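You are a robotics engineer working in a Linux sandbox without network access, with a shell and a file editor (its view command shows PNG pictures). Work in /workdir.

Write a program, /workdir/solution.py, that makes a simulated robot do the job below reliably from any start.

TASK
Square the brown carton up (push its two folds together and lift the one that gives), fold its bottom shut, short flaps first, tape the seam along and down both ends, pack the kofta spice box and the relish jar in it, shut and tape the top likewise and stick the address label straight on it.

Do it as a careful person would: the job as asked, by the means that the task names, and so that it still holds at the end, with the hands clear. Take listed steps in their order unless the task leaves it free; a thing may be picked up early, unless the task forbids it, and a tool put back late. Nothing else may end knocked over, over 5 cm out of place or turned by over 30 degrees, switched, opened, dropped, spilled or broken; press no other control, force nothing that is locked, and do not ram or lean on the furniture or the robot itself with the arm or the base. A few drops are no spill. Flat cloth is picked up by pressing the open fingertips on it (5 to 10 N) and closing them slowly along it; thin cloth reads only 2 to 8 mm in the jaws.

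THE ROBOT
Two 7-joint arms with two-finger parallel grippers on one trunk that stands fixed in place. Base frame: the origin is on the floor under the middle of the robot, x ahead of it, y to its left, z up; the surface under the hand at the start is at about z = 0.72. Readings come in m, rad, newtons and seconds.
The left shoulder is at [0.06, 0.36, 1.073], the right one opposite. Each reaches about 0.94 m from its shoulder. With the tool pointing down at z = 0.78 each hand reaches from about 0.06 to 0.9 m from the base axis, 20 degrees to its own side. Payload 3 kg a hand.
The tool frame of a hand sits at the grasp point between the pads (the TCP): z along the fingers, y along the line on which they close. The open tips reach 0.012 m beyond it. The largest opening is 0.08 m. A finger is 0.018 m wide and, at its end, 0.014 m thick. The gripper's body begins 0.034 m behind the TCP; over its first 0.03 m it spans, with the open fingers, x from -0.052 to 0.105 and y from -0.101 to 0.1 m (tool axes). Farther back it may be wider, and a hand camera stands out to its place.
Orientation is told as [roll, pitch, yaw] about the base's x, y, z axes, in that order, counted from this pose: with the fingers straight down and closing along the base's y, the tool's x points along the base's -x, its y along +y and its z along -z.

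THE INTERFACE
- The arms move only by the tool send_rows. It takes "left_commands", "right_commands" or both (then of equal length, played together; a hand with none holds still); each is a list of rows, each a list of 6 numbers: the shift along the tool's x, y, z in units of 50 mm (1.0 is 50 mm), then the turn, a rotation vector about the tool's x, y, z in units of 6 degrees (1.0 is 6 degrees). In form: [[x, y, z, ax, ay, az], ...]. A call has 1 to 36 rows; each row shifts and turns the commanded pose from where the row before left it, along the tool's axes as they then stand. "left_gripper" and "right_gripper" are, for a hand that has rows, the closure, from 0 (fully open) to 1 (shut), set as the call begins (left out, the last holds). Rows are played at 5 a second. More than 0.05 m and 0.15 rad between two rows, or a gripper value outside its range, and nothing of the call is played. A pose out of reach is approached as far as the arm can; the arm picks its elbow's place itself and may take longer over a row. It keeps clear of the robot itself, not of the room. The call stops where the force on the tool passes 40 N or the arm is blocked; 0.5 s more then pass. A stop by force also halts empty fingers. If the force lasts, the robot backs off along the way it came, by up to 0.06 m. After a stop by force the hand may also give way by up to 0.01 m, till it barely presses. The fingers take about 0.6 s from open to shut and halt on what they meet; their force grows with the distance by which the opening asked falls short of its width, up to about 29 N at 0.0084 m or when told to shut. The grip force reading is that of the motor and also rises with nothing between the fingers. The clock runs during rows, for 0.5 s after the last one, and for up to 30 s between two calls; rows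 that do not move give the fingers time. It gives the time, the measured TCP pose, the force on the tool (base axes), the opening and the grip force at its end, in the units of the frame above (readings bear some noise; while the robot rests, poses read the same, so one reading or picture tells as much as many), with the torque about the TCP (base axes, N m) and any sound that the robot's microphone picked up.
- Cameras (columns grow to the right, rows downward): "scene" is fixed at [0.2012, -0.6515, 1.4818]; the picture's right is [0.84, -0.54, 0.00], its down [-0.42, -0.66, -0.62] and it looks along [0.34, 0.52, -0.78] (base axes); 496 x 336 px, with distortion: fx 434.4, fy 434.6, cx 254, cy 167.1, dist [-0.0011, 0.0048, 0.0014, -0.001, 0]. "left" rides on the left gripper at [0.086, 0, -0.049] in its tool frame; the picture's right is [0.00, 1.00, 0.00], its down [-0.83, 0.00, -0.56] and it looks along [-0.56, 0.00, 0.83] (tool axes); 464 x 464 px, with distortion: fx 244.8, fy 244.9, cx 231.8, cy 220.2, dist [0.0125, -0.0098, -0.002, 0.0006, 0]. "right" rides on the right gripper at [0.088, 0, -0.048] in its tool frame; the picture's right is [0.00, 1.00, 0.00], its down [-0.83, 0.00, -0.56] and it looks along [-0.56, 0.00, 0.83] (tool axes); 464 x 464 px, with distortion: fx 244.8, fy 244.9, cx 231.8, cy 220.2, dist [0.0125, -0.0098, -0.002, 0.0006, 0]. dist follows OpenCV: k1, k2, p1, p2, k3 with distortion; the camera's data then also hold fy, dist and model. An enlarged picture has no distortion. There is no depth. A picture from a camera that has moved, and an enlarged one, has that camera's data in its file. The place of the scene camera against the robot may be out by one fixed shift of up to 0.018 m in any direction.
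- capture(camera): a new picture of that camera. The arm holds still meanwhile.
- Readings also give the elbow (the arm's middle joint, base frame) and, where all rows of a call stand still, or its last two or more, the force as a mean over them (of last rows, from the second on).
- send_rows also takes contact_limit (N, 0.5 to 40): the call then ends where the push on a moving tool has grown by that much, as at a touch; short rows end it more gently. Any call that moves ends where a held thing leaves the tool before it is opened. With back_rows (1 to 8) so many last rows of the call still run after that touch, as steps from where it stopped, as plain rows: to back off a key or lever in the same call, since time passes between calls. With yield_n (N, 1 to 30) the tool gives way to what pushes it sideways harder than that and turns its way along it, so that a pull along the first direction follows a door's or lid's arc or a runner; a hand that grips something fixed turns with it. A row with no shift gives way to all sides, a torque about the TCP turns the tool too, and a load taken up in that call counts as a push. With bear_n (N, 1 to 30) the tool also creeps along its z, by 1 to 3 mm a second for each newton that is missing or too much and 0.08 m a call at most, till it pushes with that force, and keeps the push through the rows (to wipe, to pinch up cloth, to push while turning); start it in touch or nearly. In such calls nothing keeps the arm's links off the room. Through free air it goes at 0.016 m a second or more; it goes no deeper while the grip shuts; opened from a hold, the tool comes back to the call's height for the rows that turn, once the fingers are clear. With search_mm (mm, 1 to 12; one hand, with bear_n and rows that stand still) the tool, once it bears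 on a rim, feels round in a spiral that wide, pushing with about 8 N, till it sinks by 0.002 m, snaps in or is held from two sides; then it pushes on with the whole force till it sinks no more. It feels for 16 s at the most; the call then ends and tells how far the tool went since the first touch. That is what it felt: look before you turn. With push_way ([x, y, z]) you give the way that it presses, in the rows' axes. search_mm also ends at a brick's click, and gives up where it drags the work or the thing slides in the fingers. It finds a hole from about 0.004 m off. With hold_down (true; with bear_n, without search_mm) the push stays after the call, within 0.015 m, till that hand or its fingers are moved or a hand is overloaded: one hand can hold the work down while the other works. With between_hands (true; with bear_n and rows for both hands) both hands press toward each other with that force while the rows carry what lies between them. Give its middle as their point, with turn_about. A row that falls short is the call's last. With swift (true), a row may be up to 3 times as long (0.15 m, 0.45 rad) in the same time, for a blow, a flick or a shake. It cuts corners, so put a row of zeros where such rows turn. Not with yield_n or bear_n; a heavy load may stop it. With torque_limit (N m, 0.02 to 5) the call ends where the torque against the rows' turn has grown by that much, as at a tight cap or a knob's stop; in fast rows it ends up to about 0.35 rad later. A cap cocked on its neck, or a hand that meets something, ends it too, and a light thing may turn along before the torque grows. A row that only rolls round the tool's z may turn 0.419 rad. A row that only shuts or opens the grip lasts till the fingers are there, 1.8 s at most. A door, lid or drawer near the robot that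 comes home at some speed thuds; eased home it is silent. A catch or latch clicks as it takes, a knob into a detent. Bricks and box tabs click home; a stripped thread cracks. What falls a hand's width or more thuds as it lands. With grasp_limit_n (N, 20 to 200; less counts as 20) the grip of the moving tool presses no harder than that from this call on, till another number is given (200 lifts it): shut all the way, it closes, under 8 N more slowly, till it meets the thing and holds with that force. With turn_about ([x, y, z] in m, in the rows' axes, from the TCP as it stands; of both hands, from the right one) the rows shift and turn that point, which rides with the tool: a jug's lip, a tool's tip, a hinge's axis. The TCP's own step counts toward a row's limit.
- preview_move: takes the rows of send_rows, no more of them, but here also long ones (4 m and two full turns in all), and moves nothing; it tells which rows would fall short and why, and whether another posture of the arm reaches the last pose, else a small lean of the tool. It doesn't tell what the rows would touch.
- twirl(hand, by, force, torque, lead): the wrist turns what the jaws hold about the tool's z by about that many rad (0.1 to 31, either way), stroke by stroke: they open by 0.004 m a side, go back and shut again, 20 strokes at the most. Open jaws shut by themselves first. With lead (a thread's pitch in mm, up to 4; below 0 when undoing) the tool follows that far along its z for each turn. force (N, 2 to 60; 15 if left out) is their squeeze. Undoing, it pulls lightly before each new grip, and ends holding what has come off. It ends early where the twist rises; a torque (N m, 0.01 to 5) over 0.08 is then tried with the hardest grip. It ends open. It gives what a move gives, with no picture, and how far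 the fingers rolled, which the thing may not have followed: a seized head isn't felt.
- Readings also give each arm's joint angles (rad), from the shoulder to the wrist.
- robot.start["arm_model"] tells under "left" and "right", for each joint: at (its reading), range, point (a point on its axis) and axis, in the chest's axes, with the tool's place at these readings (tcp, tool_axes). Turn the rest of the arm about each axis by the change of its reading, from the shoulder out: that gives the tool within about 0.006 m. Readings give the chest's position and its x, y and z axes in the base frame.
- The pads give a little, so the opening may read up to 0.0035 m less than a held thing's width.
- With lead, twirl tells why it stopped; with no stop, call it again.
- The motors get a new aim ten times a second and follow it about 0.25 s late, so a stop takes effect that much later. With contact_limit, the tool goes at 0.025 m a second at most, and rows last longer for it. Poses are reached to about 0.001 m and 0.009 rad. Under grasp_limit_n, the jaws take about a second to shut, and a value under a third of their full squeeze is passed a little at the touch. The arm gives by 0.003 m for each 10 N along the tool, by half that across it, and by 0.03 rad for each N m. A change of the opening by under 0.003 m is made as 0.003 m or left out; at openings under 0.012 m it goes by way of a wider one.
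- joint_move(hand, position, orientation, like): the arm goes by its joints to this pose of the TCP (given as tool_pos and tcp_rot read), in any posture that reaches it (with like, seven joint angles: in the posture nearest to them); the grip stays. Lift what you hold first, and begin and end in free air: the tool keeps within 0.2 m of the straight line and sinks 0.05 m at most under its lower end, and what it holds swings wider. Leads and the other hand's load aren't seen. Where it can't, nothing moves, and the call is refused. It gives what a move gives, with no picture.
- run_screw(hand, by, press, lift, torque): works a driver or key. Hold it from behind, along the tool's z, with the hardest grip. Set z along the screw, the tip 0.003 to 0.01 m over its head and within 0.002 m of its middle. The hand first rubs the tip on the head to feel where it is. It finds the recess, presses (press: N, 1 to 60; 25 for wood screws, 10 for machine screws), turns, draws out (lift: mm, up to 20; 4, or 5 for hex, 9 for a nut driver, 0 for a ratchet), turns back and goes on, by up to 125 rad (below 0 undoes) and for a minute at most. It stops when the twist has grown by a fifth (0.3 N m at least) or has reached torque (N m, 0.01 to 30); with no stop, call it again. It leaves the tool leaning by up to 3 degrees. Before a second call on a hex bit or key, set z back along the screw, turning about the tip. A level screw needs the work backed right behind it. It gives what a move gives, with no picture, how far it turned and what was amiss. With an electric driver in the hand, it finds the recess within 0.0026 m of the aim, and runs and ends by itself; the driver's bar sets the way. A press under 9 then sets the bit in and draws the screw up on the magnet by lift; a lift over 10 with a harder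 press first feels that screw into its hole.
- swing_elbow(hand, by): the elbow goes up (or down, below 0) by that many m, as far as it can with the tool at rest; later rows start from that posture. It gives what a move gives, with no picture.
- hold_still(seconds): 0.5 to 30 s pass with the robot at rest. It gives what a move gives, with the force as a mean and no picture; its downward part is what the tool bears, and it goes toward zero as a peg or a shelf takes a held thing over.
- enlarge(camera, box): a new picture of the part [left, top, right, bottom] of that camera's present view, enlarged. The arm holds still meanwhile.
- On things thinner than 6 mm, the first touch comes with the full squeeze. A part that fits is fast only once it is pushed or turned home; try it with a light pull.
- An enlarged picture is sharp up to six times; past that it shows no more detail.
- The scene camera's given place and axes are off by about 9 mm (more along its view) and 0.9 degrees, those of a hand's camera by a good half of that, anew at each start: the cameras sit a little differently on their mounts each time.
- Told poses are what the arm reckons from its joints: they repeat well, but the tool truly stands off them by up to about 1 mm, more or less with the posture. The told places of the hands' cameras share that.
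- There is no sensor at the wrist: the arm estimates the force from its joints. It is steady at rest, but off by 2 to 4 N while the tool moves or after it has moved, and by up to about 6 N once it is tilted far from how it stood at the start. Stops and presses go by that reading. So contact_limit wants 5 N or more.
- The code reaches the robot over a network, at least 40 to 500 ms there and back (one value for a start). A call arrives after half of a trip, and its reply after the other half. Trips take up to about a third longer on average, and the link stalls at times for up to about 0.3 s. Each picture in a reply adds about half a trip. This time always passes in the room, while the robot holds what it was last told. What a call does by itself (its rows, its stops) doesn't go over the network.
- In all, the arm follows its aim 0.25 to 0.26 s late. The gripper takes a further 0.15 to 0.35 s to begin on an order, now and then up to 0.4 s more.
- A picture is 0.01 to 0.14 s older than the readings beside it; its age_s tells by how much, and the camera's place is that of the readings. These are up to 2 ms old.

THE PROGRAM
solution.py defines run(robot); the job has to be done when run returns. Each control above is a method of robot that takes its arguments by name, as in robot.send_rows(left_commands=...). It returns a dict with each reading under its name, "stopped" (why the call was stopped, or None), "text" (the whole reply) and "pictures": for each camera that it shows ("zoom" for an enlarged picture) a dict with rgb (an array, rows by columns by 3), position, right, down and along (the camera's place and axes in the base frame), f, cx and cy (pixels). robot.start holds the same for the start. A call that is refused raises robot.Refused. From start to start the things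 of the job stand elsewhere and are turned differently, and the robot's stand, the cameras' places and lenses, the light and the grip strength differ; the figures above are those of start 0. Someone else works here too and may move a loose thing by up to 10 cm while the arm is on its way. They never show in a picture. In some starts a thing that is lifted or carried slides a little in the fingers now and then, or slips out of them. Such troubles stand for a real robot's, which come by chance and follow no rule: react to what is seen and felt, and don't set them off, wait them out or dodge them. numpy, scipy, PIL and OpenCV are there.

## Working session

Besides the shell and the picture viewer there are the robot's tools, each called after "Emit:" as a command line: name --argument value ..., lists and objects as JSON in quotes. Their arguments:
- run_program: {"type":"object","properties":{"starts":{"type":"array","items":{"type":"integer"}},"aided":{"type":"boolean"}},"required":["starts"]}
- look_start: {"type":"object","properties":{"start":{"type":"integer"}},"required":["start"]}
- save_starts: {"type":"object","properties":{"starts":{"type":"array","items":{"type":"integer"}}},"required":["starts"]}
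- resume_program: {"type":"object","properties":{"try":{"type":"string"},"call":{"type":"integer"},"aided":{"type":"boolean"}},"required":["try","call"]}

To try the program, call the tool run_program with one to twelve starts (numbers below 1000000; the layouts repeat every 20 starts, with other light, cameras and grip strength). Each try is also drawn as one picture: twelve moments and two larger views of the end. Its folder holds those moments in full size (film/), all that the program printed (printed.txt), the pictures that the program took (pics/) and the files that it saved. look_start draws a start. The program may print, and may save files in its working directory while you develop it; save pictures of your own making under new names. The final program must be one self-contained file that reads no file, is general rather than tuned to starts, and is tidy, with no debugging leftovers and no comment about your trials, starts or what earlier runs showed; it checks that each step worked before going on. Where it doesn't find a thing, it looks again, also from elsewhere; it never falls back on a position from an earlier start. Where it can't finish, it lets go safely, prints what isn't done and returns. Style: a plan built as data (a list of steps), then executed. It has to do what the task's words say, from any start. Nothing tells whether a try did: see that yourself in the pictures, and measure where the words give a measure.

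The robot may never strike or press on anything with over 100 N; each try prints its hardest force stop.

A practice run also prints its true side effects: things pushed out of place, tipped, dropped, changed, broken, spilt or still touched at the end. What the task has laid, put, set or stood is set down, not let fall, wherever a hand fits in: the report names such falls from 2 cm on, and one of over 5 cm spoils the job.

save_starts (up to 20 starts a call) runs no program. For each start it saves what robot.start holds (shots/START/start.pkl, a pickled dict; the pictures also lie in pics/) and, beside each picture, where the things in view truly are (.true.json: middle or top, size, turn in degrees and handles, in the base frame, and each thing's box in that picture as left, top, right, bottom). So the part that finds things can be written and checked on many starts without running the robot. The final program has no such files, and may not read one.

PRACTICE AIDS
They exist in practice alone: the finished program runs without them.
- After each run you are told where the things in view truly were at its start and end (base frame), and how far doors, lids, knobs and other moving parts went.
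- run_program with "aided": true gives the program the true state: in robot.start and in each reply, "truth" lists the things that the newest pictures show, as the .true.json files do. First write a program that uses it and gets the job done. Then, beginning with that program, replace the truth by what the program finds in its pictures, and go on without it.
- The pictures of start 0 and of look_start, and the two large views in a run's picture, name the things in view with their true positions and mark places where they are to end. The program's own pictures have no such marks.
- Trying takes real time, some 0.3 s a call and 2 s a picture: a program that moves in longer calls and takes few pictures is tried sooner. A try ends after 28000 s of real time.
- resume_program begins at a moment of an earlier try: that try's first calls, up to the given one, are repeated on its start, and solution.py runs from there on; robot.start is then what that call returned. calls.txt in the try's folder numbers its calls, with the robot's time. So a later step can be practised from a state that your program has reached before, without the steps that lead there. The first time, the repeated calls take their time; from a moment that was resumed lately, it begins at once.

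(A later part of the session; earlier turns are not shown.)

```bash
cd /workdir/dev; wc -l src/*; grep -n "GUN_ASIDE\|gun_aside\|rightward\|way_to_give\|lasting" -r src dry.py; cat dry.py
```

```text
  203 src/a_geom.py
  244 src/c_view.py
  254 src/d_things.py
  132 src/e_arms.py
  271 src/f_poses.py
  168 src/h_scene.py
  182 src/j_room.py
  134 src/k_erect.py
  160 src/m_close.py
  121 src/p_pack.py
  131 src/y_plan.py
 2000 total
src/a_geom.py:137:    def rightward(self, way):
src/h_scene.py:28:        self.gun_aside = 0.0                       # how far to the right of there it was last laid
src/f_poses.py:6:GUN_ASIDE = (0.0, 0.02, 0.04)                                 # how far the gun may give way while the carton is turned over
src/j_room.py:7:    lasting = job.blocks_besides("carton", "jar", "box", "gun") + blocks_of("gun", job.places["gun"].rightward(max(GUN_ASIDE)))
src/j_room.py:32:        room = clearance(place.at(z=0) + rooms[place.yaw], lasting)
src/m_close.py:45:def way_to_give(job):
src/m_close.py:48:    return max(GUN_ASIDE, key=lambda way: min(clearance(room, blocks_of("gun", job.gun_home.rightward(way))), 0.025))
src/m_close.py:73:    job.gun_home = job.gun_home or job.places["gun"].rightward(-job.gun_aside)
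src/m_close.py:74:    job.gun_aside = way_to_give(job) if job.rim == RIM_INVERTED else 0.0
src/m_close.py:75:    resting = job.gun_home.rightward(job.gun_aside)
dry.py:80:    S_=job.spots; fixed=[b for n in ('label','gun','leaflet') for b in blocks_of(n,P[n])]; lasting=[b for n in ('label','gun','leaflet') for b in blocks_of(n,P[n].rightward(.04*(n=='gun')))]; w=S_['work']
dry.py:81:    print(k,f"slide {S_['square'].distance(P['carton'])*1000:.0f} sq {clearance(placed(squaring_room(),S_['square']),fixed)*1000:.0f} stand {np.round(S_['stand'][:2],2)} work {np.round(w,3)} room {clearance(w.at(z=0)+working_room(w.yaw),lasting)*1000:.0f} reach {reach_margin('right',taping_extremes(w,RIM_INVERTED)+taping_extremes(w,RIM_UPRIGHT))*1000:.0f} moves {moves} pushed {job.carton.distance(w)*1000:.0f} t={r.t:.0f}s cpu {time.time()-t0:.0f}",'; '.join(f'{a} {b} {c} {v:.3f}' for (a,b,c),v in r.bad.items() if not (c=='hands' and v>.004 or c=='arms' and v>.195 or c=='gun-carton' and v>-.005 or c[1]=='j' and v>.03)),flush=True)
"""dry run on known layouts: no physics, no pictures; reports joint limits and clearances. dry.py layouts..."""
from lays import *
import kin, traceback
ARM={h:kin.Arm(h) for h in HANDS}
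class Mock:
    class Refused(Exception): pass
    def __init__(s,k):
        s.start=pickle.load(open(f'/workdir/shots/{k}/start.pkl','rb')); s.o=dict(s.start); s.q={h:vec(*s.start[h+'_joint angles']) for h in HANDS}
        s.P={h:Pose(vec(*s.start[h+'_tool_pos']),Rotation.from_euler('xyz',s.start[h+'_tcp_rot']).as_matrix()@FINGERS_DOWN) for h in HANDS}; s.t=0; s.bad={}; s.n=0
    def flag(s,kind,val):
        f=sys._getframe(2)
        while f.f_code.co_name in ('order','follow','go','go_both','fly','fly_both','rise','look_from','roll'): f=f.f_back
        key=(s.step,f'{f.f_code.co_name}:{f.f_lineno}',kind); s.bad[key]=min(s.bad.get(key,9),val)
    def swing_elbow(s,**kw): return dict(s.o,stopped=None,text='')
    def send_rows(s,**kw):
        hs=[h for h in HANDS if h+'_commands' in kw]; s.n+=1; s.t+=.8
        for h in hs:
            g=kw.get(h+'_gripper')
            if g is not None:
                w=0.08*(1-g); J=s.job
                if g==1 and J.held and J.held[1]==h: w=THICKNESS.get(J.held[0],.003)
                elif g==1: w=.003
                s.o[h+'_width']=w
        rows=list(zip(*[kw[h+'_commands'] for h in hs]))
        for i,rr in enumerate(rows):
            s.t+=.2
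            for h,r in zip(hs,rr):
                r=vec(*r); assert np.linalg.norm(r[:3])<=1 and np.linalg.norm(r[3:])*6<8.59
                p,R=s.P[h]; s.P[h]=Pose(p+R@r[:3]*.05,R@Rotation.from_rotvec(r[3:]*6,degrees=True).as_matrix())
            if not KIN: continue
            for h in hs:
                p,R=s.P[h]; last=s.__dict__.setdefault('last',{}).get(h)
                if last is not None and i<len(rows)-1 and np.linalg.norm(last.p-p)<.025 and np.abs(last.R-R).max()<.1: continue
                s.last[h]=s.P[h]; a=ARM[h]; q,e1,e2=a.ik(s.q[h],p,R,8); 
                if e1>.002: q,e1,e2=a.ik(q,p,R,20)
                if e1>.002:
                    for q1 in (s.q[h],a.q0):
                        q2=a.ik(q1,p,R,60)
                        if q2[1]<e1-.001: q,e1,e2=q2
                        if e1<.002: break
                if e1<.002 and q[3]>.35: s.q[h]=q
                m=np.minimum(q-a.lo,a.hi-q)
                if e1+e2*.002>.003: s.flag(h[0]+'REACH'+f'j{m.argmin()+1}',-e1-e2*.002)
                elif m.min()<.08: s.flag(h[0]+f'j{m.argmin()+1}',m.min())
                pts=hand_points([s.P[h]],round(s.o[h+'_width'],2))
                if h=='right' and s.job.held and s.job.held[0]=='gun':
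                    gp=np.concatenate([b.points() for b in gun_blocks(s.P[h])]); pts=np.concatenate([pts,gp])
                    if sys._getframe(3).f_back.f_code.co_name!='roll' and clearance(pts,[Block.standing(s.job.carton,(-END,END),(-SIDE,SIDE),(0,s.job.rim-TABLE+.005))])<.008: s.flag('gun-carton',clearance(pts,s.job.shapes['carton']))
                o=[x for x in HANDS if x!=h][0]
                for name,sh in s.job.shapes.items():
                    if name!='carton' and name not in s.free and not (name in('jar','box','gun') and np.linalg.norm(p[:2]-s.job.places[name][:2])<.06):
                        c=clearance(pts,sh)
                        if c<.005: s.flag(h[0]+'-'+name,c)
                c=clearance(pts,hand_blocks(s.P[o],s.o[o+'_width']))
                if c<.015: s.flag('hands',c)
                A,B=a.fk(q)[2],ARM[o].fk(s.q[o])[2]
                d=min(np.linalg.norm(u-v) for u in (A[3],A[4],(A[3]+A[4])/2) for v in (B[3],B[4],(B[3]+B[4])/2))
                if d<.215: s.flag('arms',d)
        for h in HANDS: s.o[h+'_tool_pos']=s.P[h].p; s.o[h+'_tcp_rot']=Rotation.from_matrix(s.P[h].R@FINGERS_DOWN).as_euler('xyz')
        return dict(s.o,stopped=None,text='heard: rip, snap')
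def _seek(job,name,views=(),near=None,roughly=False): job.note(name,job.places[name]); return job.places[name]
def _ml(job,guess,shear): job.watch(guess.at(z=TABLE+.17)); job.note('carton',guess); job.shear=88
def _ms(job,flaps=None,guess=None,views=None):
    flaps=job.flaps=job.flaps if flaps is None else flaps; p=guess or job.carton; job.watch(p.at(z=job.rim)); half=SIDE+FLAP*sin(max(0,-min(flaps))); job.note('carton',p,[Block.standing(p,(-END,END),(-half,half),(0,job.rim+FLAP-TABLE))]); return [0]
import lib; lib.handle_in=lambda v: vec(0,0); lib.fit_outline=lambda v,o,g,*a:(vec(*g),1); lib.tape_shows=lambda *a:True; lib.interior=lambda *a:0; lib.changed_area=lambda *a:1
Job.park=lambda job: None; Job.look=lambda job,hand: type('V',(),dict(white=0,share=lambda *a:0))(); Job.confirm=lambda job,name,hand: None; Job.seek=_seek; Job.measure_lying=_ml; Job.measure_standing=_ms
if os.path.exists('dry_extra.py'): exec(open('dry_extra.py').read())
KIN=sys.argv[1]=='kin'; L=layouts(); ims=[]
for k in (map(int,sys.argv[2:]) if sys.argv[2:] else range(20)):
    r=Mock(k); job=r.job=Job(r); P=dict(L[k]); job.table=P.pop('table'); t0=time.time(); r.step=0; r.free=()
    for n,p in P.items(): job.note(n,p)
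    job.arms.fly_both([PARK[h] for h in HANDS]); ex=[]; moves=0; before=dict(job.places)
    for r.step,st in list(enumerate(PLAN))[1:]:
        r.free=('label',) if 'label' in st.name else ()
        try: (r.step in(1,2,19) and st.done(job)) or st.action(job)
        except Exception as e: print('  EXC',st.name,repr(e)); traceback.print_exc(limit=-2); break
        for n in ('jar','box'):
            if job.places[n]!=before[n]: moves+=1; ex.append((block_faces(n,job.places[n]),(0,0,255) if r.step<3 else (200,0,200)))
        before=dict(job.places)
    S_=job.spots; fixed=[b for n in ('label','gun','leaflet') for b in blocks_of(n,P[n])]; lasting=[b for n in ('label','gun','leaflet') for b in blocks_of(n,P[n].rightward(.04*(n=='gun')))]; w=S_['work']
    print(k,f"slide {S_['square'].distance(P['carton'])*1000:.0f} sq {clearance(placed(squaring_room(),S_['square']),fixed)*1000:.0f} stand {np.round(S_['stand'][:2],2)} work {np.round(w,3)} room {clearance(w.at(z=0)+working_room(w.yaw),lasting)*1000:.0f} reach {reach_margin('right',taping_extremes(w,RIM_INVERTED)+taping_extremes(w,RIM_UPRIGHT))*1000:.0f} moves {moves} pushed {job.carton.distance(w)*1000:.0f} t={r.t:.0f}s cpu {time.time()-t0:.0f}",'; '.join(f'{a} {b} {c} {v:.3f}' for (a,b,c),v in r.bad.items() if not (c=='hands' and v>.004 or c=='arms' and v>.195 or c=='gun-carton' and v>-.005 or c[1]=='j' and v>.03)),flush=True)
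    ex+=[(lying_faces(S_['square']),(0,120,0)),(standing_faces((*w,90,*OPEN),RIM_INVERTED),(0,0,0)),(standing_faces((*S_['stand'],90,*OPEN),RIM_INVERTED),(0,160,160))]
    im=paint(L[k],ex); cv2.putText(im,str(k),(5,20),0,.6,(0,0,0)); ims.append(im)
save(ims,5)
```

```bash
cd /workdir/dev; cat src/j_room.py
```

```text
# ---------------------------------------------------------------- steps: making room

def choose_spots(job):
    """Picks the places where the carton is squared, stood up and worked on: in reach and clear of what must stay."""
    fixed = job.blocks_besides("carton", "jar", "box")
    lasting = job.blocks_besides("carton", "jar", "box", "gun") + blocks_of("gun", job.places["gun"].rightward(max(GUN_ASIDE)))
    flat, sweep, sheet = job.carton, squaring_room(), sheet_room(Place(0, 0))

    def way_room(place):
        return clearance(placed(sheet, place), fixed)

    def for_squaring(place):
        left, right = zip(*[squaring(drifted(place, angle), angle, 0) for angle in (2, 90, 137)])
        pinches = down_to_roof(place.shifted(DRIFT), 88)
        pinches += lifted_by_roof(pinches[-1], place)
        reach = min(reach_margin("left", [*left[:2], *pinches]), reach_margin("right", right))
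        support = job.table_margin(np.array([place.at(along, -HEIGHT / 2) for along in (-0.12, 0.27)])) - 0.02
        way = max(map(way_room, corners_between(flat, place))) + 0.008
        effort = 0.03 * place.distance(flat) + 0.0003 * abs(place.yaw - flat.yaw)
        return min(clearance(placed(sweep, place), fixed), reach, support, way, 0.015) - effort

    def for_standing(place):
        reach = reach_margin("left", [stood_down(place).raised(0.05), astride_corners(place, 70, 0.025)[0]])
        support = job.table_margin(place.at()) - 0.14
        return min(clearance(placed(stand, place), fixed), reach, support, 0.025) - 0.02 * place.distance(work)

    def for_working(place):
        reach = min(reach_margin("right", taping_extremes(place, RIM_INVERTED) + taping_extremes(place, RIM_UPRIGHT)),
                    reach_margin("left", [astride_seam(place, RIM_INVERTED, 0.05).raised(0.13)]))
        support = job.table_margin(place.at()) - 0.12
        room = clearance(place.at(z=0) + rooms[place.yaw], lasting)
        handle = np.linalg.norm((place.at(-0.332) - SHOULDER["right"])[:2]) - 0.11
        packing = 0.57 - np.linalg.norm((place.at() - SHOULDER["right"])[:2])
        return min(room, reach, support, handle, packing, 0.02) - 0.0004 * place.yaw - 0.02 * abs(place.y + 0.16)

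    rooms, stand = {yaw: working_room(yaw) for yaw in (15, 20, 25, 30)}, standing_room()
    work = max((Place(*p) for p in product(np.arange(0.45, 0.6, 0.01), np.arange(-0.25, -0.07, 0.015), rooms)), key=for_working)
    upend = max((Place(x, y, -90) for x, y in product(np.arange(0.44, 0.62, 0.02), np.arange(-0.24, 0, 0.02))), key=for_standing)
    shifts = product(np.arange(-8, 9) * 0.015, np.arange(-12, 4) * 0.015, (0, np.clip(-90 - flat.yaw, -12, 12)))
    square = max((flat.shifted(*shift) for shift in shifts), key=for_squaring)
    corner = max(corners_between(flat, square), key=way_room)
    job.spots = {"flat": flat, "corner": corner, "square": square, "stand": upend, "work": work}
    job.needed = underside(sheet_room(flat, corner), placed(sweep, square), placed(stand, upend), work.at(z=0) + rooms[work.yaw])


def grasp_margin(job, name, hand, pose, blocks):
    """The room and reach that a hand has to spare when it takes the thing in that pose."""
    reach = reach_margin(hand, [pose, pose.raised(0.2)])
    margin = reach if reach < -0.01 else min(reach, 0.025, clearance(hand_points([pose], OPENING[name]), blocks))
    return margin - 0.015 * sum(pose.unlikeness(other) < 0.2 for other in job.barred)


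def best_grasp(job, name, hand, poses):
    """The easiest of the poses, and its margin."""
    margins = [grasp_margin(job, name, hand, pose, job.blocks_besides(name)) for pose in poses]
    efforts = [0.00004 * abs(twist_and_lean(hand, pose)[0] - (60 if hand == "right" else -70))
               + 0.1 * np.linalg.norm(pose.p - job.places[name].at()) for pose in poses]
    best = np.argmax(np.subtract(margins, efforts))
    return poses[best], margins[best]


def open_carton(job):
    return standing_block(job.carton if job.rim == RIM_UPRIGHT else job.spots["work"], RIM_UPRIGHT, 50)


def handy(job, name, place):
    """The margin with which the right hand can take the thing from that place when the carton stands open."""
    blocks = job.blocks_besides(name, "box", "carton") + [open_carton(job)]
    poses = packing_grasps(name, place)[::2 if name == "jar" else 1]
    return max(grasp_margin(job, name, "right", pose, blocks) for pose in poses)


def take(job, name, hand, grasps):
    """Looks at the thing from just above and shuts the fingers on it. Returns the grasp."""
    arms = job.arms
    pose, margin = best_grasp(job, name, hand, grasps(name, job.places[name]))
    require(margin > -0.008, f"the {hand} hand can't get at the {name}")
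    arms.rise(hand)
    arms.fly(hand, pose.at_height(1.03), pose.raised(0.14), grip=1 - OPENING[name] / 0.08, rest=1)
    for height in (0.06, 0.0):
        job.confirm(name, hand)
        pose = min(grasps(name, job.places[name]), key=pose.unlikeness)
        if arms.go(hand, pose.raised(height), rest=1, **({} if height else {"contact_limit": 12})):
            job.barred.append(pose)
            raise Trouble(f"the hand met something on its way down to the {name}")
    job.held = (name, hand, pose)
    arms.go(hand, grip=1, rest=4)
    del job.shapes[name]
    require(abs(arms.width(hand) - THICKNESS[name]) < 0.007, f"the {name} is not properly between the fingers")
    return pose


def still_held(job):
    name, hand, _ = job.held
    return job.arms.width(hand) > max(THICKNESS[name] - 0.007, 0.0012)


def release(job):
    (name, hand, _), job.held = job.held, None
    job.arms.go(hand, grip=1 - OPENING[name] / 0.08, rest=4)


def set_down(job, pose):
    """Lowers what is held until it stands, and lets go."""
    arms, (name, hand, _) = job.arms, job.held
    job.held = (name, hand, pose)
    if arms.aim[hand].p[2] > pose.p[2] + 0.04:
        arms.go(hand, pose.raised(0.035), step=0.03)
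    with suppress(Trouble):
        arms.go(hand, pose.raised(-0.002), step=0.003, contact_limit=8)
    release(job)


def leeway(job, blocks):
    """How far the blocks keep from the room that the carton takes until it stands."""
    return 0.05 if job.rim else clearance(job.needed, blocks)


def relocate(job, name):
    """Moves the jar or the box out of the way, if possible to where the right hand gets at it."""
    arms, others = job.arms, job.blocks_besides(name)
    fellow = job.places["box" if name == "jar" else "jar"]

    def freedom(place):
        points = np.concatenate([block.points(0.03) for block in blocks_of(name, place)])
        return min(leeway(job, blocks_of(name, place)), clearance(points, others), job.table_margin(points) - 0.005,
                   place.distance(fellow) - 0.09, 0.025)

    def releases(spot):
        turns = [turn(Z, spot.yaw - start.yaw + yaw) for yaw in range(0, 360, 60 if name == "jar" else 180)]
        return [Pose(spot.at() + T @ (grasp.p - start.at()), T @ grasp.R) for T in turns]

    def worth(spot):
        room = max(grasp_margin(job, name, hand, pose, others + [open_carton(job)]) for pose in releases(spot))
        apart = min(spot.distance(fellow), 0.16)
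        return 3 * min(room, 0.012) + np.clip(handy(job, name, spot), 0, 0.02) + 0.1 * apart - 0.02 * spot.distance(start)

    yaws = (0,) if name == "jar" else (0, 45, 90, 135)
    spots = [Place(*p) for p in product(np.arange(0.34, 0.72, 0.03), np.arange(0.0, 0.46, 0.03), yaws)]
    spots = [spot for spot in spots if freedom(spot) > 0.02] or [max(spots, key=freedom)]
    hand = max(HANDS, key=lambda hand: min(best_grasp(job, name, hand, moving_grasps(name, job.places[name]))[1], 0.006))
    arms.rise()
    arms.fly_both([PARK["left"] if hand == "left" else ASIDE["left"], PARK["right"]])
    grasp = take(job, name, hand, moving_grasps)
    start = job.places[name]
    spot = max(spots, key=worth)
    pose, _ = best_grasp(job, name, hand, releases(spot))
    lift = 0.095 if clearance(hand_points(glide(hand, grasp, pose), 0.08) + Z * 0.04, job.shapes["carton"]) > 0.01 else 0.21
    arms.go(hand, grasp.raised(0.008), grasp.raised(0.024), grasp.raised(lift), step=0.03)
    arms.fly(hand, pose.raised(lift), step=0.035)
    job.places[name] = spot
    set_down(job, pose)
    arms.go(hand, pose.raised(0.14), rest=1)
    job.seek(name, [job.look(hand)], near=spot)
    arms.rise(hand)


def misplaced(job, name):
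    """Whether the thing stands in the way, or where it can't be taken for packing."""
    return leeway(job, job.shapes[name]) < 0.012 or handy(job, name, job.places[name]) < 0.006


def arrange(job, name):
    """Moves the thing if it is misplaced; before the box, the jar if that stands close to it."""
    if name == "box" and misplaced(job, "box") and job.places["jar"].distance(job.places["box"]) < 0.125:
        relocate(job, "jar")
    if misplaced(job, name):
        relocate(job, name)


def room_is_clear(job):
    planned = job.spots and min(job.carton.distance(job.spots[spot]) for spot in ("flat", "square")) < 0.03
    return job.shear > 6 or planned and min(leeway(job, job.shapes[name]) for name in ("jar", "box")) > 0.006


def clear_room(job):
    """Decides where the work is to be done, and puts the jar and the box aside where needed."""
    choose_spots(job)
    arrange(job, "jar")
    arrange(job, "box")
    job.arms.fly_both([PARK[hand] for hand in HANDS])
```

```bash
cd /workdir/dev; cat src/m_close.py src/f_poses.py
```

```text
# ---------------------------------------------------------------- steps: flaps and tape

def fold_by_edge(job, hand, flap):
    """Takes a long flap by its edge and folds it flat; the push is mostly downward, so the carton stays put."""
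    arms, start = job.arms, min(flap.angle, 55)

    def on_edge(angle, push=0.0015):
        return flap.on_edge(angle, hand_axes(flap.out, lean=np.interp(angle, (-20, 0, 60), (33, 25, 35))), push)

    arms.fly(hand, on_edge(start, -0.008).raised(0.05), on_edge(start, -0.008), grip=1, step=0.03, rest=1)
    arms.go(hand, on_edge(start), step=0.005, rest=2)
    arms.go(hand, *map(on_edge, np.arange(start + 3, 60, 3)), step=0.005)
    arms.go(hand, *[flap.on_face(angle, radius, hand_axes(flap.out, lean=38))
                    for angle, radius in ((65, 0.062), (75, 0.05), (85, 0.045), (92, 0.042))], step=0.006, rest=2)


def fold_long_flaps(job):
    """The left hand holds the short flaps down while the right folds one long flap; then it folds the other."""
    arms, carton = job.arms, job.carton
    left, right = job.flap(LEFT_SIDE), job.flap(RIGHT_SIDE)
    holding = tip_at(carton.at(0, 0.03, job.rim - 0.008), hand_axes(carton.across, lean=12))
    waiting = Pose(right.hinge + right.out * 0.08 + Z * 0.17, hand_axes(right.out, lean=25))
    arms.fly_both([holding.raised(0.14), waiting], grips=(0, 1))
    if left.angle < 25:
        arms.go("left", holding.raised(0.06), step=0.03)
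        arms.go("left", holding, step=0.006, rest=2)
        fold_by_edge(job, "right", right)
        arms.go("left", holding.raised(0.04), holding.raised(0.13), step=0.02)
        fold_by_edge(job, "left", left)
    else:
        fold_by_edge(job, "left", left)
        fold_by_edge(job, "right", right)
    arms.go_both([arms.aim[hand].moved(Z * 0.09 + flap.out * 0.02) for hand, flap in zip(HANDS, (left, right))], step=0.015)
    job.measure_standing((45, 85, 45, 85))


def hold_seam(job, along):
    """The left fingers, one on each long flap, press them flat."""
    pose = astride_seam(job.carton, job.rim, along)
    job.arms.fly("left", pose.moved(Z * 0.11 + job.carton.across * 0.03), pose.raised(0.055), grip=0)
    job.arms.go("left", pose, step=0.006, rest=1)


def way_to_give(job):
    """How far to the right of its home the gun is to lie, so that the hands can turn the carton over."""
    room = job.carton.at(z=0) + working_room(job.carton.yaw)
    return max(GUN_ASIDE, key=lambda way: min(clearance(room, blocks_of("gun", job.gun_home.rightward(way))), 0.025))


def lay_gun_back(job, spare=0.0):
    """Takes the gun off the carton sideways and carries it back, low over the table but for the height to spare."""
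    arms, (_, _, rest) = job.arms, job.held
    start, carton = arms.aim["right"].raised(spare), job.carton
    along, across, _ = (start.p - carton.at()) @ carton.axes
    way_out = max(0, 0.15 + across)
    beside = start.moved(-carton.across * way_out - carton.along * np.clip(along, 0, way_out))
    arms.go("right", start, beside, *[pose.raised(spare) for pose in skimming(beside, rest)], step=0.035, spin=6)
    set_down(job, rest)


def tape_seam(job):
    """Runs the gun up the far end, along the seam and down the near end, cuts the tape and lays the gun back."""
    arms, carton = job.arms, job.carton
    aside = Pose(carton.at(0, 0.26, job.rim + 0.17), hand_axes(carton.across))
    wall, top = END + ROLLER_RADIUS, CARD / 2 + ROLLER_RADIUS

    def roll(*ways, **options):
        arms.go("right", *[gun_on(carton, job.rim, *way) for way in ways], **options)

    arms.fly_both([astride_seam(carton, job.rim, -0.09).moved(Z * 0.17 + carton.across * 0.06), PARK["right"]], grips=(0, None))
    grasp = take(job, "gun", "right", moving_grasps)
    job.gun_home = job.gun_home or job.places["gun"].rightward(-job.gun_aside)
    job.gun_aside = way_to_give(job) if job.rim == RIM_INVERTED else 0.0
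    resting = job.gun_home.rightward(job.gun_aside)
    job.held = ("gun", "right", moving_grasps("gun", resting)[0])
    handle = handle_in(job.look("right"))
    above = gun_on(carton, job.rim, wall + 0.015, 0.04, 84)
    beside = above.moved(-(carton.across + carton.along) * 0.16)
    arms.go("right", grasp.raised(0.003), *skimming(grasp, beside), step=0.035, spin=6)
    hold_seam(job, -0.09)
    for pose in (beside, above):
        arms.go("right", pose, step=0.035, rest=1)
        require((np.abs(handle_in(job.look("right")) - handle) < (45, 7)).all(), "the gun has slid in the fingers")
    arms.lift_elbow("right", 0.1)

    roll((wall + 0.012, -0.06, 84), step=0.02)
    roll((wall - 0.009, -0.06, 84), (wall - 0.011, -0.04, 78), (wall - 0.013, -0.02, 74), (wall - 0.014, -0.005, 74),
         step=0.004, rest=1)
    roll((wall + 0.004, 0, 76), (wall, 0.021, 82), (0.102, 0.021, 85), step=0.005)
    roll((0.102, top - 0.002, 85), (0.082, top - 0.003, 85), step=0.003, rest=1)
    arms.go("left", arms.aim["left"].raised(0.08))
    arms.fly("left", aside)
    roll((0.078, top - 0.004, 60), (0.07, top - 0.005, 50), step=0.005, spin=4)
    roll((0, top - 0.005, 50), (-0.085, top - 0.005, 42), step=0.008)
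    hold_seam(job, 0.05)
    roll((-0.11, top - 0.004, 40), (-0.124, top - 0.003, 40), (-0.132, 0.003, 40), (-0.132, -0.008, 40), step=0.004)
    roll((0.006 - wall, -0.006, 38), (0.011 - wall, -0.03, 35), (0.016 - wall, -0.058, 33), step=0.005)
    arms.heard = ""
    roll((0.008 - wall, -0.058, 46), (0.001 - wall, -0.058, 57), spin=3, rest=2)
    roll((-wall - 0.02, -0.058, 50), step=0.015)
    if "snap" not in arms.heard:
        roll((-wall - 0.02, 0.05, 50), step=0.015)
    arms.go("left", arms.aim["left"].raised(0.12), step=0.03)
    lay_gun_back(job)
    job.note("gun", resting)
    job.gun_home = None
    views = job.watch(carton.at(z=job.rim), (carton.yaw + 28, carton.yaw - 140))
    job.measure_standing(SHUT, views=views)
    require(tape_shows(views, job.carton, job.rim), "the tape doesn't lie as it should")
    job.seen_done.add(job.rim)


def splay_long_flaps(job):
    """Bends the long flaps outward, to make way for the hand that packs."""
    arms = job.arms
    flaps = job.flap(LEFT_SIDE), job.flap(RIGHT_SIDE)

    def inside(angle, gap=0.0):
        return [flap.on_face(angle, 0.062, hand_axes(flap.out, lean=15), -1, gap) for flap in flaps]

    start = max(flap.angle for flap in flaps)
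    arms.fly_both([pose.raised(0.06) for pose in inside(start, 0.012)], grips=(1, 1), rest=2)
    arms.go_both(inside(start, 0.012), step=0.03)
    arms.go_both(*map(inside, np.linspace(start, -100, 11)), step=0.008, rest=1)
    arms.go_both(*map(inside, (-80, -60, -40)), step=0.025)
    job.inside = interior(job.measure_standing((-50, 0, -50, 0)), job.carton)


def fold_short_flap(job, hand, which):
    """One hand folds a short top flap in, past level, so that it springs back no farther than half way."""
    arms, flap = job.arms, job.flap(which)
    camera_way, start = job.carton.across * (1 if hand == "left" else -1), flap.angle

    def folding(angle, push=0.0015):
        R = turn(np.cross(Z, camera_way), -8) @ hand_axes(camera_way, flap.out, np.clip(90 - angle, 0, 25))
        radius = np.interp(angle, (105, 120), (0.062, 0.052))
        return flap.on_edge(angle, R, push) if angle < 66 else flap.on_face(angle, radius, R)

    arms.fly_both([folding(start, -0.008).raised(0.07) if each == hand else PARK[each] for each in HANDS], grips=(1, 1))
    arms.go(hand, folding(start, -0.008), step=0.03, rest=1)
    arms.go(hand, folding(start), step=0.005, rest=2)
    arms.go(hand, *map(folding, np.linspace(start, 120, 40)), step=0.006, rest=2)
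    arms.go(hand, *map(folding, (100, 80)), folding(50, -0.01), folding(50, -0.01).raised(0.08), step=0.02)
    job.measure_standing(np.where(np.arange(4) == which, 62, job.flaps))


def raise_long_flaps(job):
    """Both hands stand the splayed long flaps up again."""
    arms = job.arms
    flaps = job.flap(LEFT_SIDE), job.flap(RIGHT_SIDE)

    def outside(angle, gap=0.0):
        return [flap.beside_edge(angle, gap) for flap in flaps]

    start = min(flap.angle for flap in flaps)
    arms.fly_both([pose.raised(0.1) for pose in outside(start, 0.016)], outside(start, 0.016), grips=(1, 1))
    arms.go_both(*map(outside, np.linspace(start, 5, 12)), step=0.007, rest=2)
    arms.go_both(outside(-20), outside(-40), step=0.02)
    job.measure_standing((-16, 62, -16, 62))

# ---------------------------------------------------------------- where the hands go

DRIFT = 0.068                                                 # how far the carton slides while it is squared
ASKEW = turn(Y, -14)                                          # keeps the left wrist off the right shoulder as it lifts the carton
GUN_ASIDE = (0.0, 0.02, 0.04)                                 # how far the gun may give way while the carton is turned over
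GUN_GRIP = Pose(vec(-0.032, -0.0172, -0.003), FINGERS_DOWN)   # the hand, in the gun's axes


def pitched(way, pitch):
    """Tool axes with the fingers pointing that way and down by the pitch, one above the other."""
    return hand_axes(np.cross(Z, way), -way, 90 - pitch)


def squaring(base, angle, push, lift=0.0):
    """The fingertips at the two folds of the carton, which lies on a wall at `base` and is opened by the angle."""
    behind = CARD * sin(angle)
    if angle > 45:                                               # the rising wall must miss the left gripper
        behind = max(behind, 0.038 + CARD * sin(angle) - (0.059 - CARD * cos(angle)) * cos(angle) / sin(angle))
    low = np.interp(angle, (15, 30, 50), (0.003, 0.0045, 0.006))
    left = base.at(push - LENGTH / 2 - behind, 0, TABLE + low)
    right = base.at(LENGTH / 2 + WIDTH * cos(angle) - push, 0, TABLE + CARD + WIDTH * sin(angle) + lift)
    return [Pose(point - R @ vec(-0.009, 0, TIP), R)
            for point, R in ((left, hand_axes(-base.along, lean=5)), (right, hand_axes(base.along, lean=4)))]


def drifted(flat, angle):
    """The carton is slid to the right as it opens, so that it has room to lean over to the left."""
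    return flat.shifted(np.interp(angle, (30, 50, 90), (0, 0.04, 0.085)))


def roof_pinch(lying, shear, pitch):
    """The left hand round the edge of the lying carton's uppermost bottom flap."""
    edge = lying.at(WIDTH * cos(shear), -HEIGHT / 2 - FLAP, TABLE + 1.5 * CARD + WIDTH * sin(shear))
    R = pitched(lying.across, pitch)
    return Pose(edge + R @ vec(0, 0.011, 0.011), R @ ASKEW)


def down_to_roof(lying, shear):
    """The way there, steep at first."""
    return [roof_pinch(lying, shear, pitch).moved(Z * up - lying.across * back)
            for pitch, up, back in ((72, 0.13, 0.02), (64, 0.03, 0.016), (54, 0.006, 0.012), (48, 0, 0))]


def lifted_by_roof(pinch, lying):
    """The way up from there, on which the carton swings round to hang."""
    return [Pose(pinch.p + (Z + lying.across * 0.6) * rise, pitched(lying.across, pitch) @ ASKEW)
            for rise, pitch in ((0.08, 48), (0.12, 55), (0.15, 75), (0.15, 90))]


def stood_down(place, tilt=0.0):
    """The left hand when the carton that hangs from it, askew and tilted, has its lowest edge where it is to stand."""
    pinch = Flap.of(place.shifted(0.02), RIM_INVERTED, LEFT_SIDE).pinch(-1)
    wall = place.across * 2 * SIDE + Z * (RIM_INVERTED - TABLE)
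    return Pose(pinch.p + turn(place.along, tilt) @ wall - wall, pinch.R @ ASKEW)


def astride_corners(carton, shear, gap=0.0):
    """Both hands, a little open, each with its fingertips round a sharp corner of the inverted carton."""
    poses = []
    for side in (-1, 1):
        out, lean_way = heading(carton.yaw + 38) * side, heading(carton.yaw + 12) * side
        corner = carton.at(side * (END + SIDE * cos(shear)), side * SIDE * sin(shear), RIM_INVERTED - 0.03)
        poses.append(tip_at(corner + out * (gap - 0.005), hand_axes(out, lean_way, 47)))
    return poses


class Flap(NamedTuple):
    """An upper flap: the middle of its hinge, the way out of the carton and how far it is folded in."""
    hinge: np.ndarray
    out: np.ndarray
    angle: float

    @classmethod
    def of(cls, carton, rim, which, angle=0.0):
        out, short = heading(carton.yaw + 90 * (which - 1)), which in (FAR_END, NEAR_END)
        return cls(carton.at(z=rim - SHORT_DROP * short) + out * (END_HINGE if short else SIDE_HINGE), out, angle)

    def pinch(self, camera_side):
        """The fingers round the middle of the flap's edge."""
        way, _ = flap_ways(self.out, self.angle)
        return Pose(self.hinge + way * (FLAP - 0.011), hand_axes(np.cross(self.out, Z) * camera_side, -self.out, self.angle))

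    def on_edge(self, angle, R, push=0.0015):
        """The fingertips' end face on the flap's edge."""
        way, _ = flap_ways(self.out, angle)
        return tip_at(self.hinge + way * FLAP + self.out * CARD / 2 + R[:, 2] * push, R)

    def on_face(self, angle, radius, R, face=1, gap=0.0):
        """A fingertip on the flap's outer (1) or inner (-1) face."""
        way, normal = flap_ways(self.out, angle)
        return touching(self.hinge + way * radius + face * normal * (CARD / 2 + gap), face * normal, R)

    def beside_edge(self, angle, gap=0.0):
        """The side of the nearly upright fingers against the flap's edge."""
        way, _ = flap_ways(self.out, angle)
        return Pose(self.hinge + way * FLAP + self.out * (0.011 + gap), hand_axes(self.out, lean=8))


def gun_on(carton, rim, along, up, pitch):
    """The right hand when the gun's roller is at that place over the seam, its handle raised by the pitch."""
    nose = carton.along * cos(pitch) - Z * sin(pitch)
    axes = np.column_stack([nose, np.cross(-carton.across, nose), -carton.across])
    return Pose(carton.at(along, 0, rim + up) + axes @ (GUN_GRIP.p - GUN_ROLLER), axes @ GUN_GRIP.R)


def astride_seam(carton, rim, along):
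    """The left hand with one open finger on each long flap."""
    return Pose(carton.at(along, 0, rim + 0.006), hand_axes(carton.along * np.sign(along)))


def label_pinch(label, back=0.0):
    """The left hand round the label's overhanging end, or that far short of it."""
    return tip_at(label.at(0.017 - LABEL_LENGTH / 2 - back, 0, LABEL_Z), pitched(label.along, 40))


def label_held(carton, along, up, pitch):
    """The left hand with the label's near end at that place over the lid."""
    return tip_at(carton.at(along, LABEL_ACROSS, LID + up), pitched(carton.along, pitch))


def gun_blocks(hand):
    """The gun in the hand, as boxes."""
    axes = hand.R @ GUN_GRIP.R.T
    origin = hand.p - axes @ GUN_GRIP.p - axes @ (Z * GUN_Z)
    return [Block(origin + axes @ b.centre, axes @ b.axes, b.half) for b in blocks_of("gun", Place(0, 0))]


def skimming(start, end):
    """The way from one pose of the hand to another on which the gun stays low; until it hangs, too low for its nose to droop."""
    poses = glide("right", start, end, 12)
    gaps = [np.interp(-pose.R[2, 2], (cos(70), cos(40)), (0.04, 0.003)) for pose in poses]
    lowest = [min(block.points(1)[:, 2].min() for block in gun_blocks(pose)) for pose in poses]
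    return [pose.raised(TABLE + gap - z) for pose, gap, z in zip(poses, gaps, lowest)]


def squeezing(pivot, roll, push):
    """Both hands, nearly level, pressing on the long walls at the pivot (a place and its height)."""
    place, z = pivot
    up = turn(place.across, roll) @ Z
    poses = []
    for out, slant in ((place.across, 8 + roll / 6), (-place.across, 8)):
        fingers = -out * cos(slant) - up * sin(slant)
        camera = up * cos(slant) - out * sin(slant)
        R = np.column_stack([camera, np.cross(fingers, camera), fingers])
        poses.append(tip_at(place.at(z=z) + out * (SIDE - push + 0.009 * abs(sin(slant))), R))
    return poses


def quarter_turn(start, end, corner, push=0.006):
    """The squeezed carton turned by 90 degrees, its lowest edge (along, below the pivot) just over the table."""
    pairs = [squeezing(start, -90, push)]
    for angle in np.linspace(0, 90, 16):
        place = Place(*(vec(*start[0]) + (vec(*end[0]) - start[0]) * angle / 90))
        pairs.append(squeezing((place, TABLE + 0.013 + corner[0] * sin(angle) + corner[1] * cos(angle)), angle - 90, push))
    return pairs + [squeezing(end, 0, push)]


def flip_turns(carton, goal):
    """Start, end and lowest edge of the two quarter turns that bring the inverted carton upright at the goal."""
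    midway = goal._replace(yaw=min(goal.yaw, 12))
    return [((carton.shifted(-0.035), TABLE + 0.13), (midway.shifted(0.04), TABLE + END + 0.035), (END + 0.035, 0.13)),
            ((midway.shifted(0.002), TABLE + END + 0.02), (goal.shifted(0.02), TABLE + 0.087), (0.087, END + 0.02))]


def moving_grasps(name, place):
    """Ways to take a thing off the table, the plainest first."""
    if name == "gun":
        return [Pose(place.at(z=GUN_Z) + place.axes @ GUN_GRIP.p, place.axes @ GUN_GRIP.R)]
    if name == "jar":
        return [Pose(place.at(z=TABLE + 0.055), hand_axes(heading(yaw))) for yaw in range(0, 360, 20)]
    return [Pose(place.at(along * end, 0, TABLE + 0.037), hand_axes(place.along * end, lean=lean))
            for along, lean in ((0, 0), (-0.015, 0), (0.015, 0), (-0.02, -25), (0.02, 15)) for end in (1, -1)]


def packing_grasp(name, place, camera_way, floor=0.0):
    """The hand on the jar or the box, leaning so that it can reach the carton's floor."""
    ahead, z, lean = (0.0, 0.052, 34) if name == "jar" else (0.005, 0.033, 34)
    return Pose(place.at(z=TABLE + floor + z) + camera_way * ahead, hand_axes(camera_way, lean=-lean))


def packing_grasps(name, place):
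    ways = [heading(yaw) for yaw in range(0, 360, 20)] if name == "jar" else [place.along, -place.along]
    return [packing_grasp(name, place, way) for way in ways]


# ---------------------------------------------------------------- room to work in

@lru_cache
def hand_shape(opening):
    return np.concatenate([block.points() for block in hand_blocks(Pose(np.zeros(3), np.eye(3)), opening)])


def hand_points(poses, opening=0.0):
    return np.concatenate([pose.p + hand_shape(opening) @ pose.R.T for pose in poses])


def face_points(faces):
    u, v = np.reshape(np.meshgrid(*[np.linspace(0, 1, 14)] * 2), (2, -1, 1))
    return np.concatenate([face[0] + u * (face[1] - face[0]) + v * (face[3] - face[0]) for face in faces])


def underside(*clouds):
    """The lowest of the points over each bit of the table."""
    points = np.concatenate(clouds)
    points = points[np.argsort(points[:, 2])]
    _, first = np.unique(np.floor(points[:, :2] / 0.012) @ (1, 1000), return_index=True)
    return points[first]


def placed(points, place):
    return place.at(z=0) + points @ place.axes.T


def clearance(points, blocks):
    """The least gap between the points and the blocks, up to 0.05."""
    low, high = points.min(0), points.max(0)
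    near = [b for b in blocks if np.linalg.norm(b.centre - np.clip(b.centre, low, high)) < np.linalg.norm(b.half) + 0.05]
    return min([0.05] + [block.distance(points).min() for block in near])


def reach_margin(hand, poses):
    """How far the poses stay within the arm's reach, the wrist's turn and clear of the other arm's shoulder."""
    margins = []
    for pose in poses:
        stretch = np.linalg.norm(pose.wrist - SHOULDER[hand])
        twist = twist_and_lean(hand, pose)[0] - yaw_of(pose.p - SHOULDER[hand]) - (45 if hand == "right" else -45)
        margins += [stretch - 0.3, 0.775 - stretch, (155 - abs(twist)) / 1000,
                    np.linalg.norm(pose.wrist - SHOULDER[hand] * (1, -1, 1)) - 0.2]
    return min(margins)


def sheet_room(*places):
    """The flat carton at those places, counted as thick so that an overlap with anything shows in full."""
    points = underside(*[face_points(lying_faces(place)) for place in places])
    return np.concatenate([points, points + Z * 0.022])


def corners_between(start, goal):
    """Where the flat carton turns the corner if it is slid first lengthwise, or first crosswise."""
    along, across, _ = (goal.at() - start.at()) @ start.axes
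    return start.shifted(along), start.shifted(0, across)


def squaring_room():
    """What the hands and the carton sweep through while it is squared and stood up, in the flat carton's axes."""
    flat = Place(0, 0)
    lying = flat.shifted(DRIFT)
    hands = [pose for angle in (2, 15, 30, 50, 90) for pose in squaring(drifted(flat, angle), angle, -0.01)]
    return np.concatenate([sheet_room(flat), underside(hand_points(hands + down_to_roof(lying, 88), 0.056),
                                                       face_points(lying_faces((*lying, 110)) + lying_faces((*lying, 137))))])


def standing_room():
    """The same while it is stood down, hanging askew, and turned."""
    return underside(*[face_points(standing_faces((*place, *OPEN), RIM_INVERTED))
                       for place in ((0, 0, 0, 72), (0, 0.015, 0, 97), (0, 0, -35, 90))])


def taping_extremes(carton, rim):
    return [gun_on(carton, rim, *way) for way in ((0.14, -0.06, 84), (-0.133, 0, 40), (-0.133, -0.06, 58))]


def working_room(yaw):
    """The same for all that is done to the carton at its working place, which has that yaw."""
    carton = Place(0, 0, yaw)
    hands = [pose for turning in flip_turns(carton, carton) for pair in quarter_turn(*turning, -0.015)[1::4] for pose in pair]
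    guns = taping_extremes(carton, RIM_UPRIGHT)
    return underside(hand_points(hands, 0.048), hand_points(guns, 0.022),
                     face_points(standing_faces((*carton, 90, *OPEN), RIM_INVERTED)),
                     *[block.points() for pose in guns for block in gun_blocks(pose)])
```

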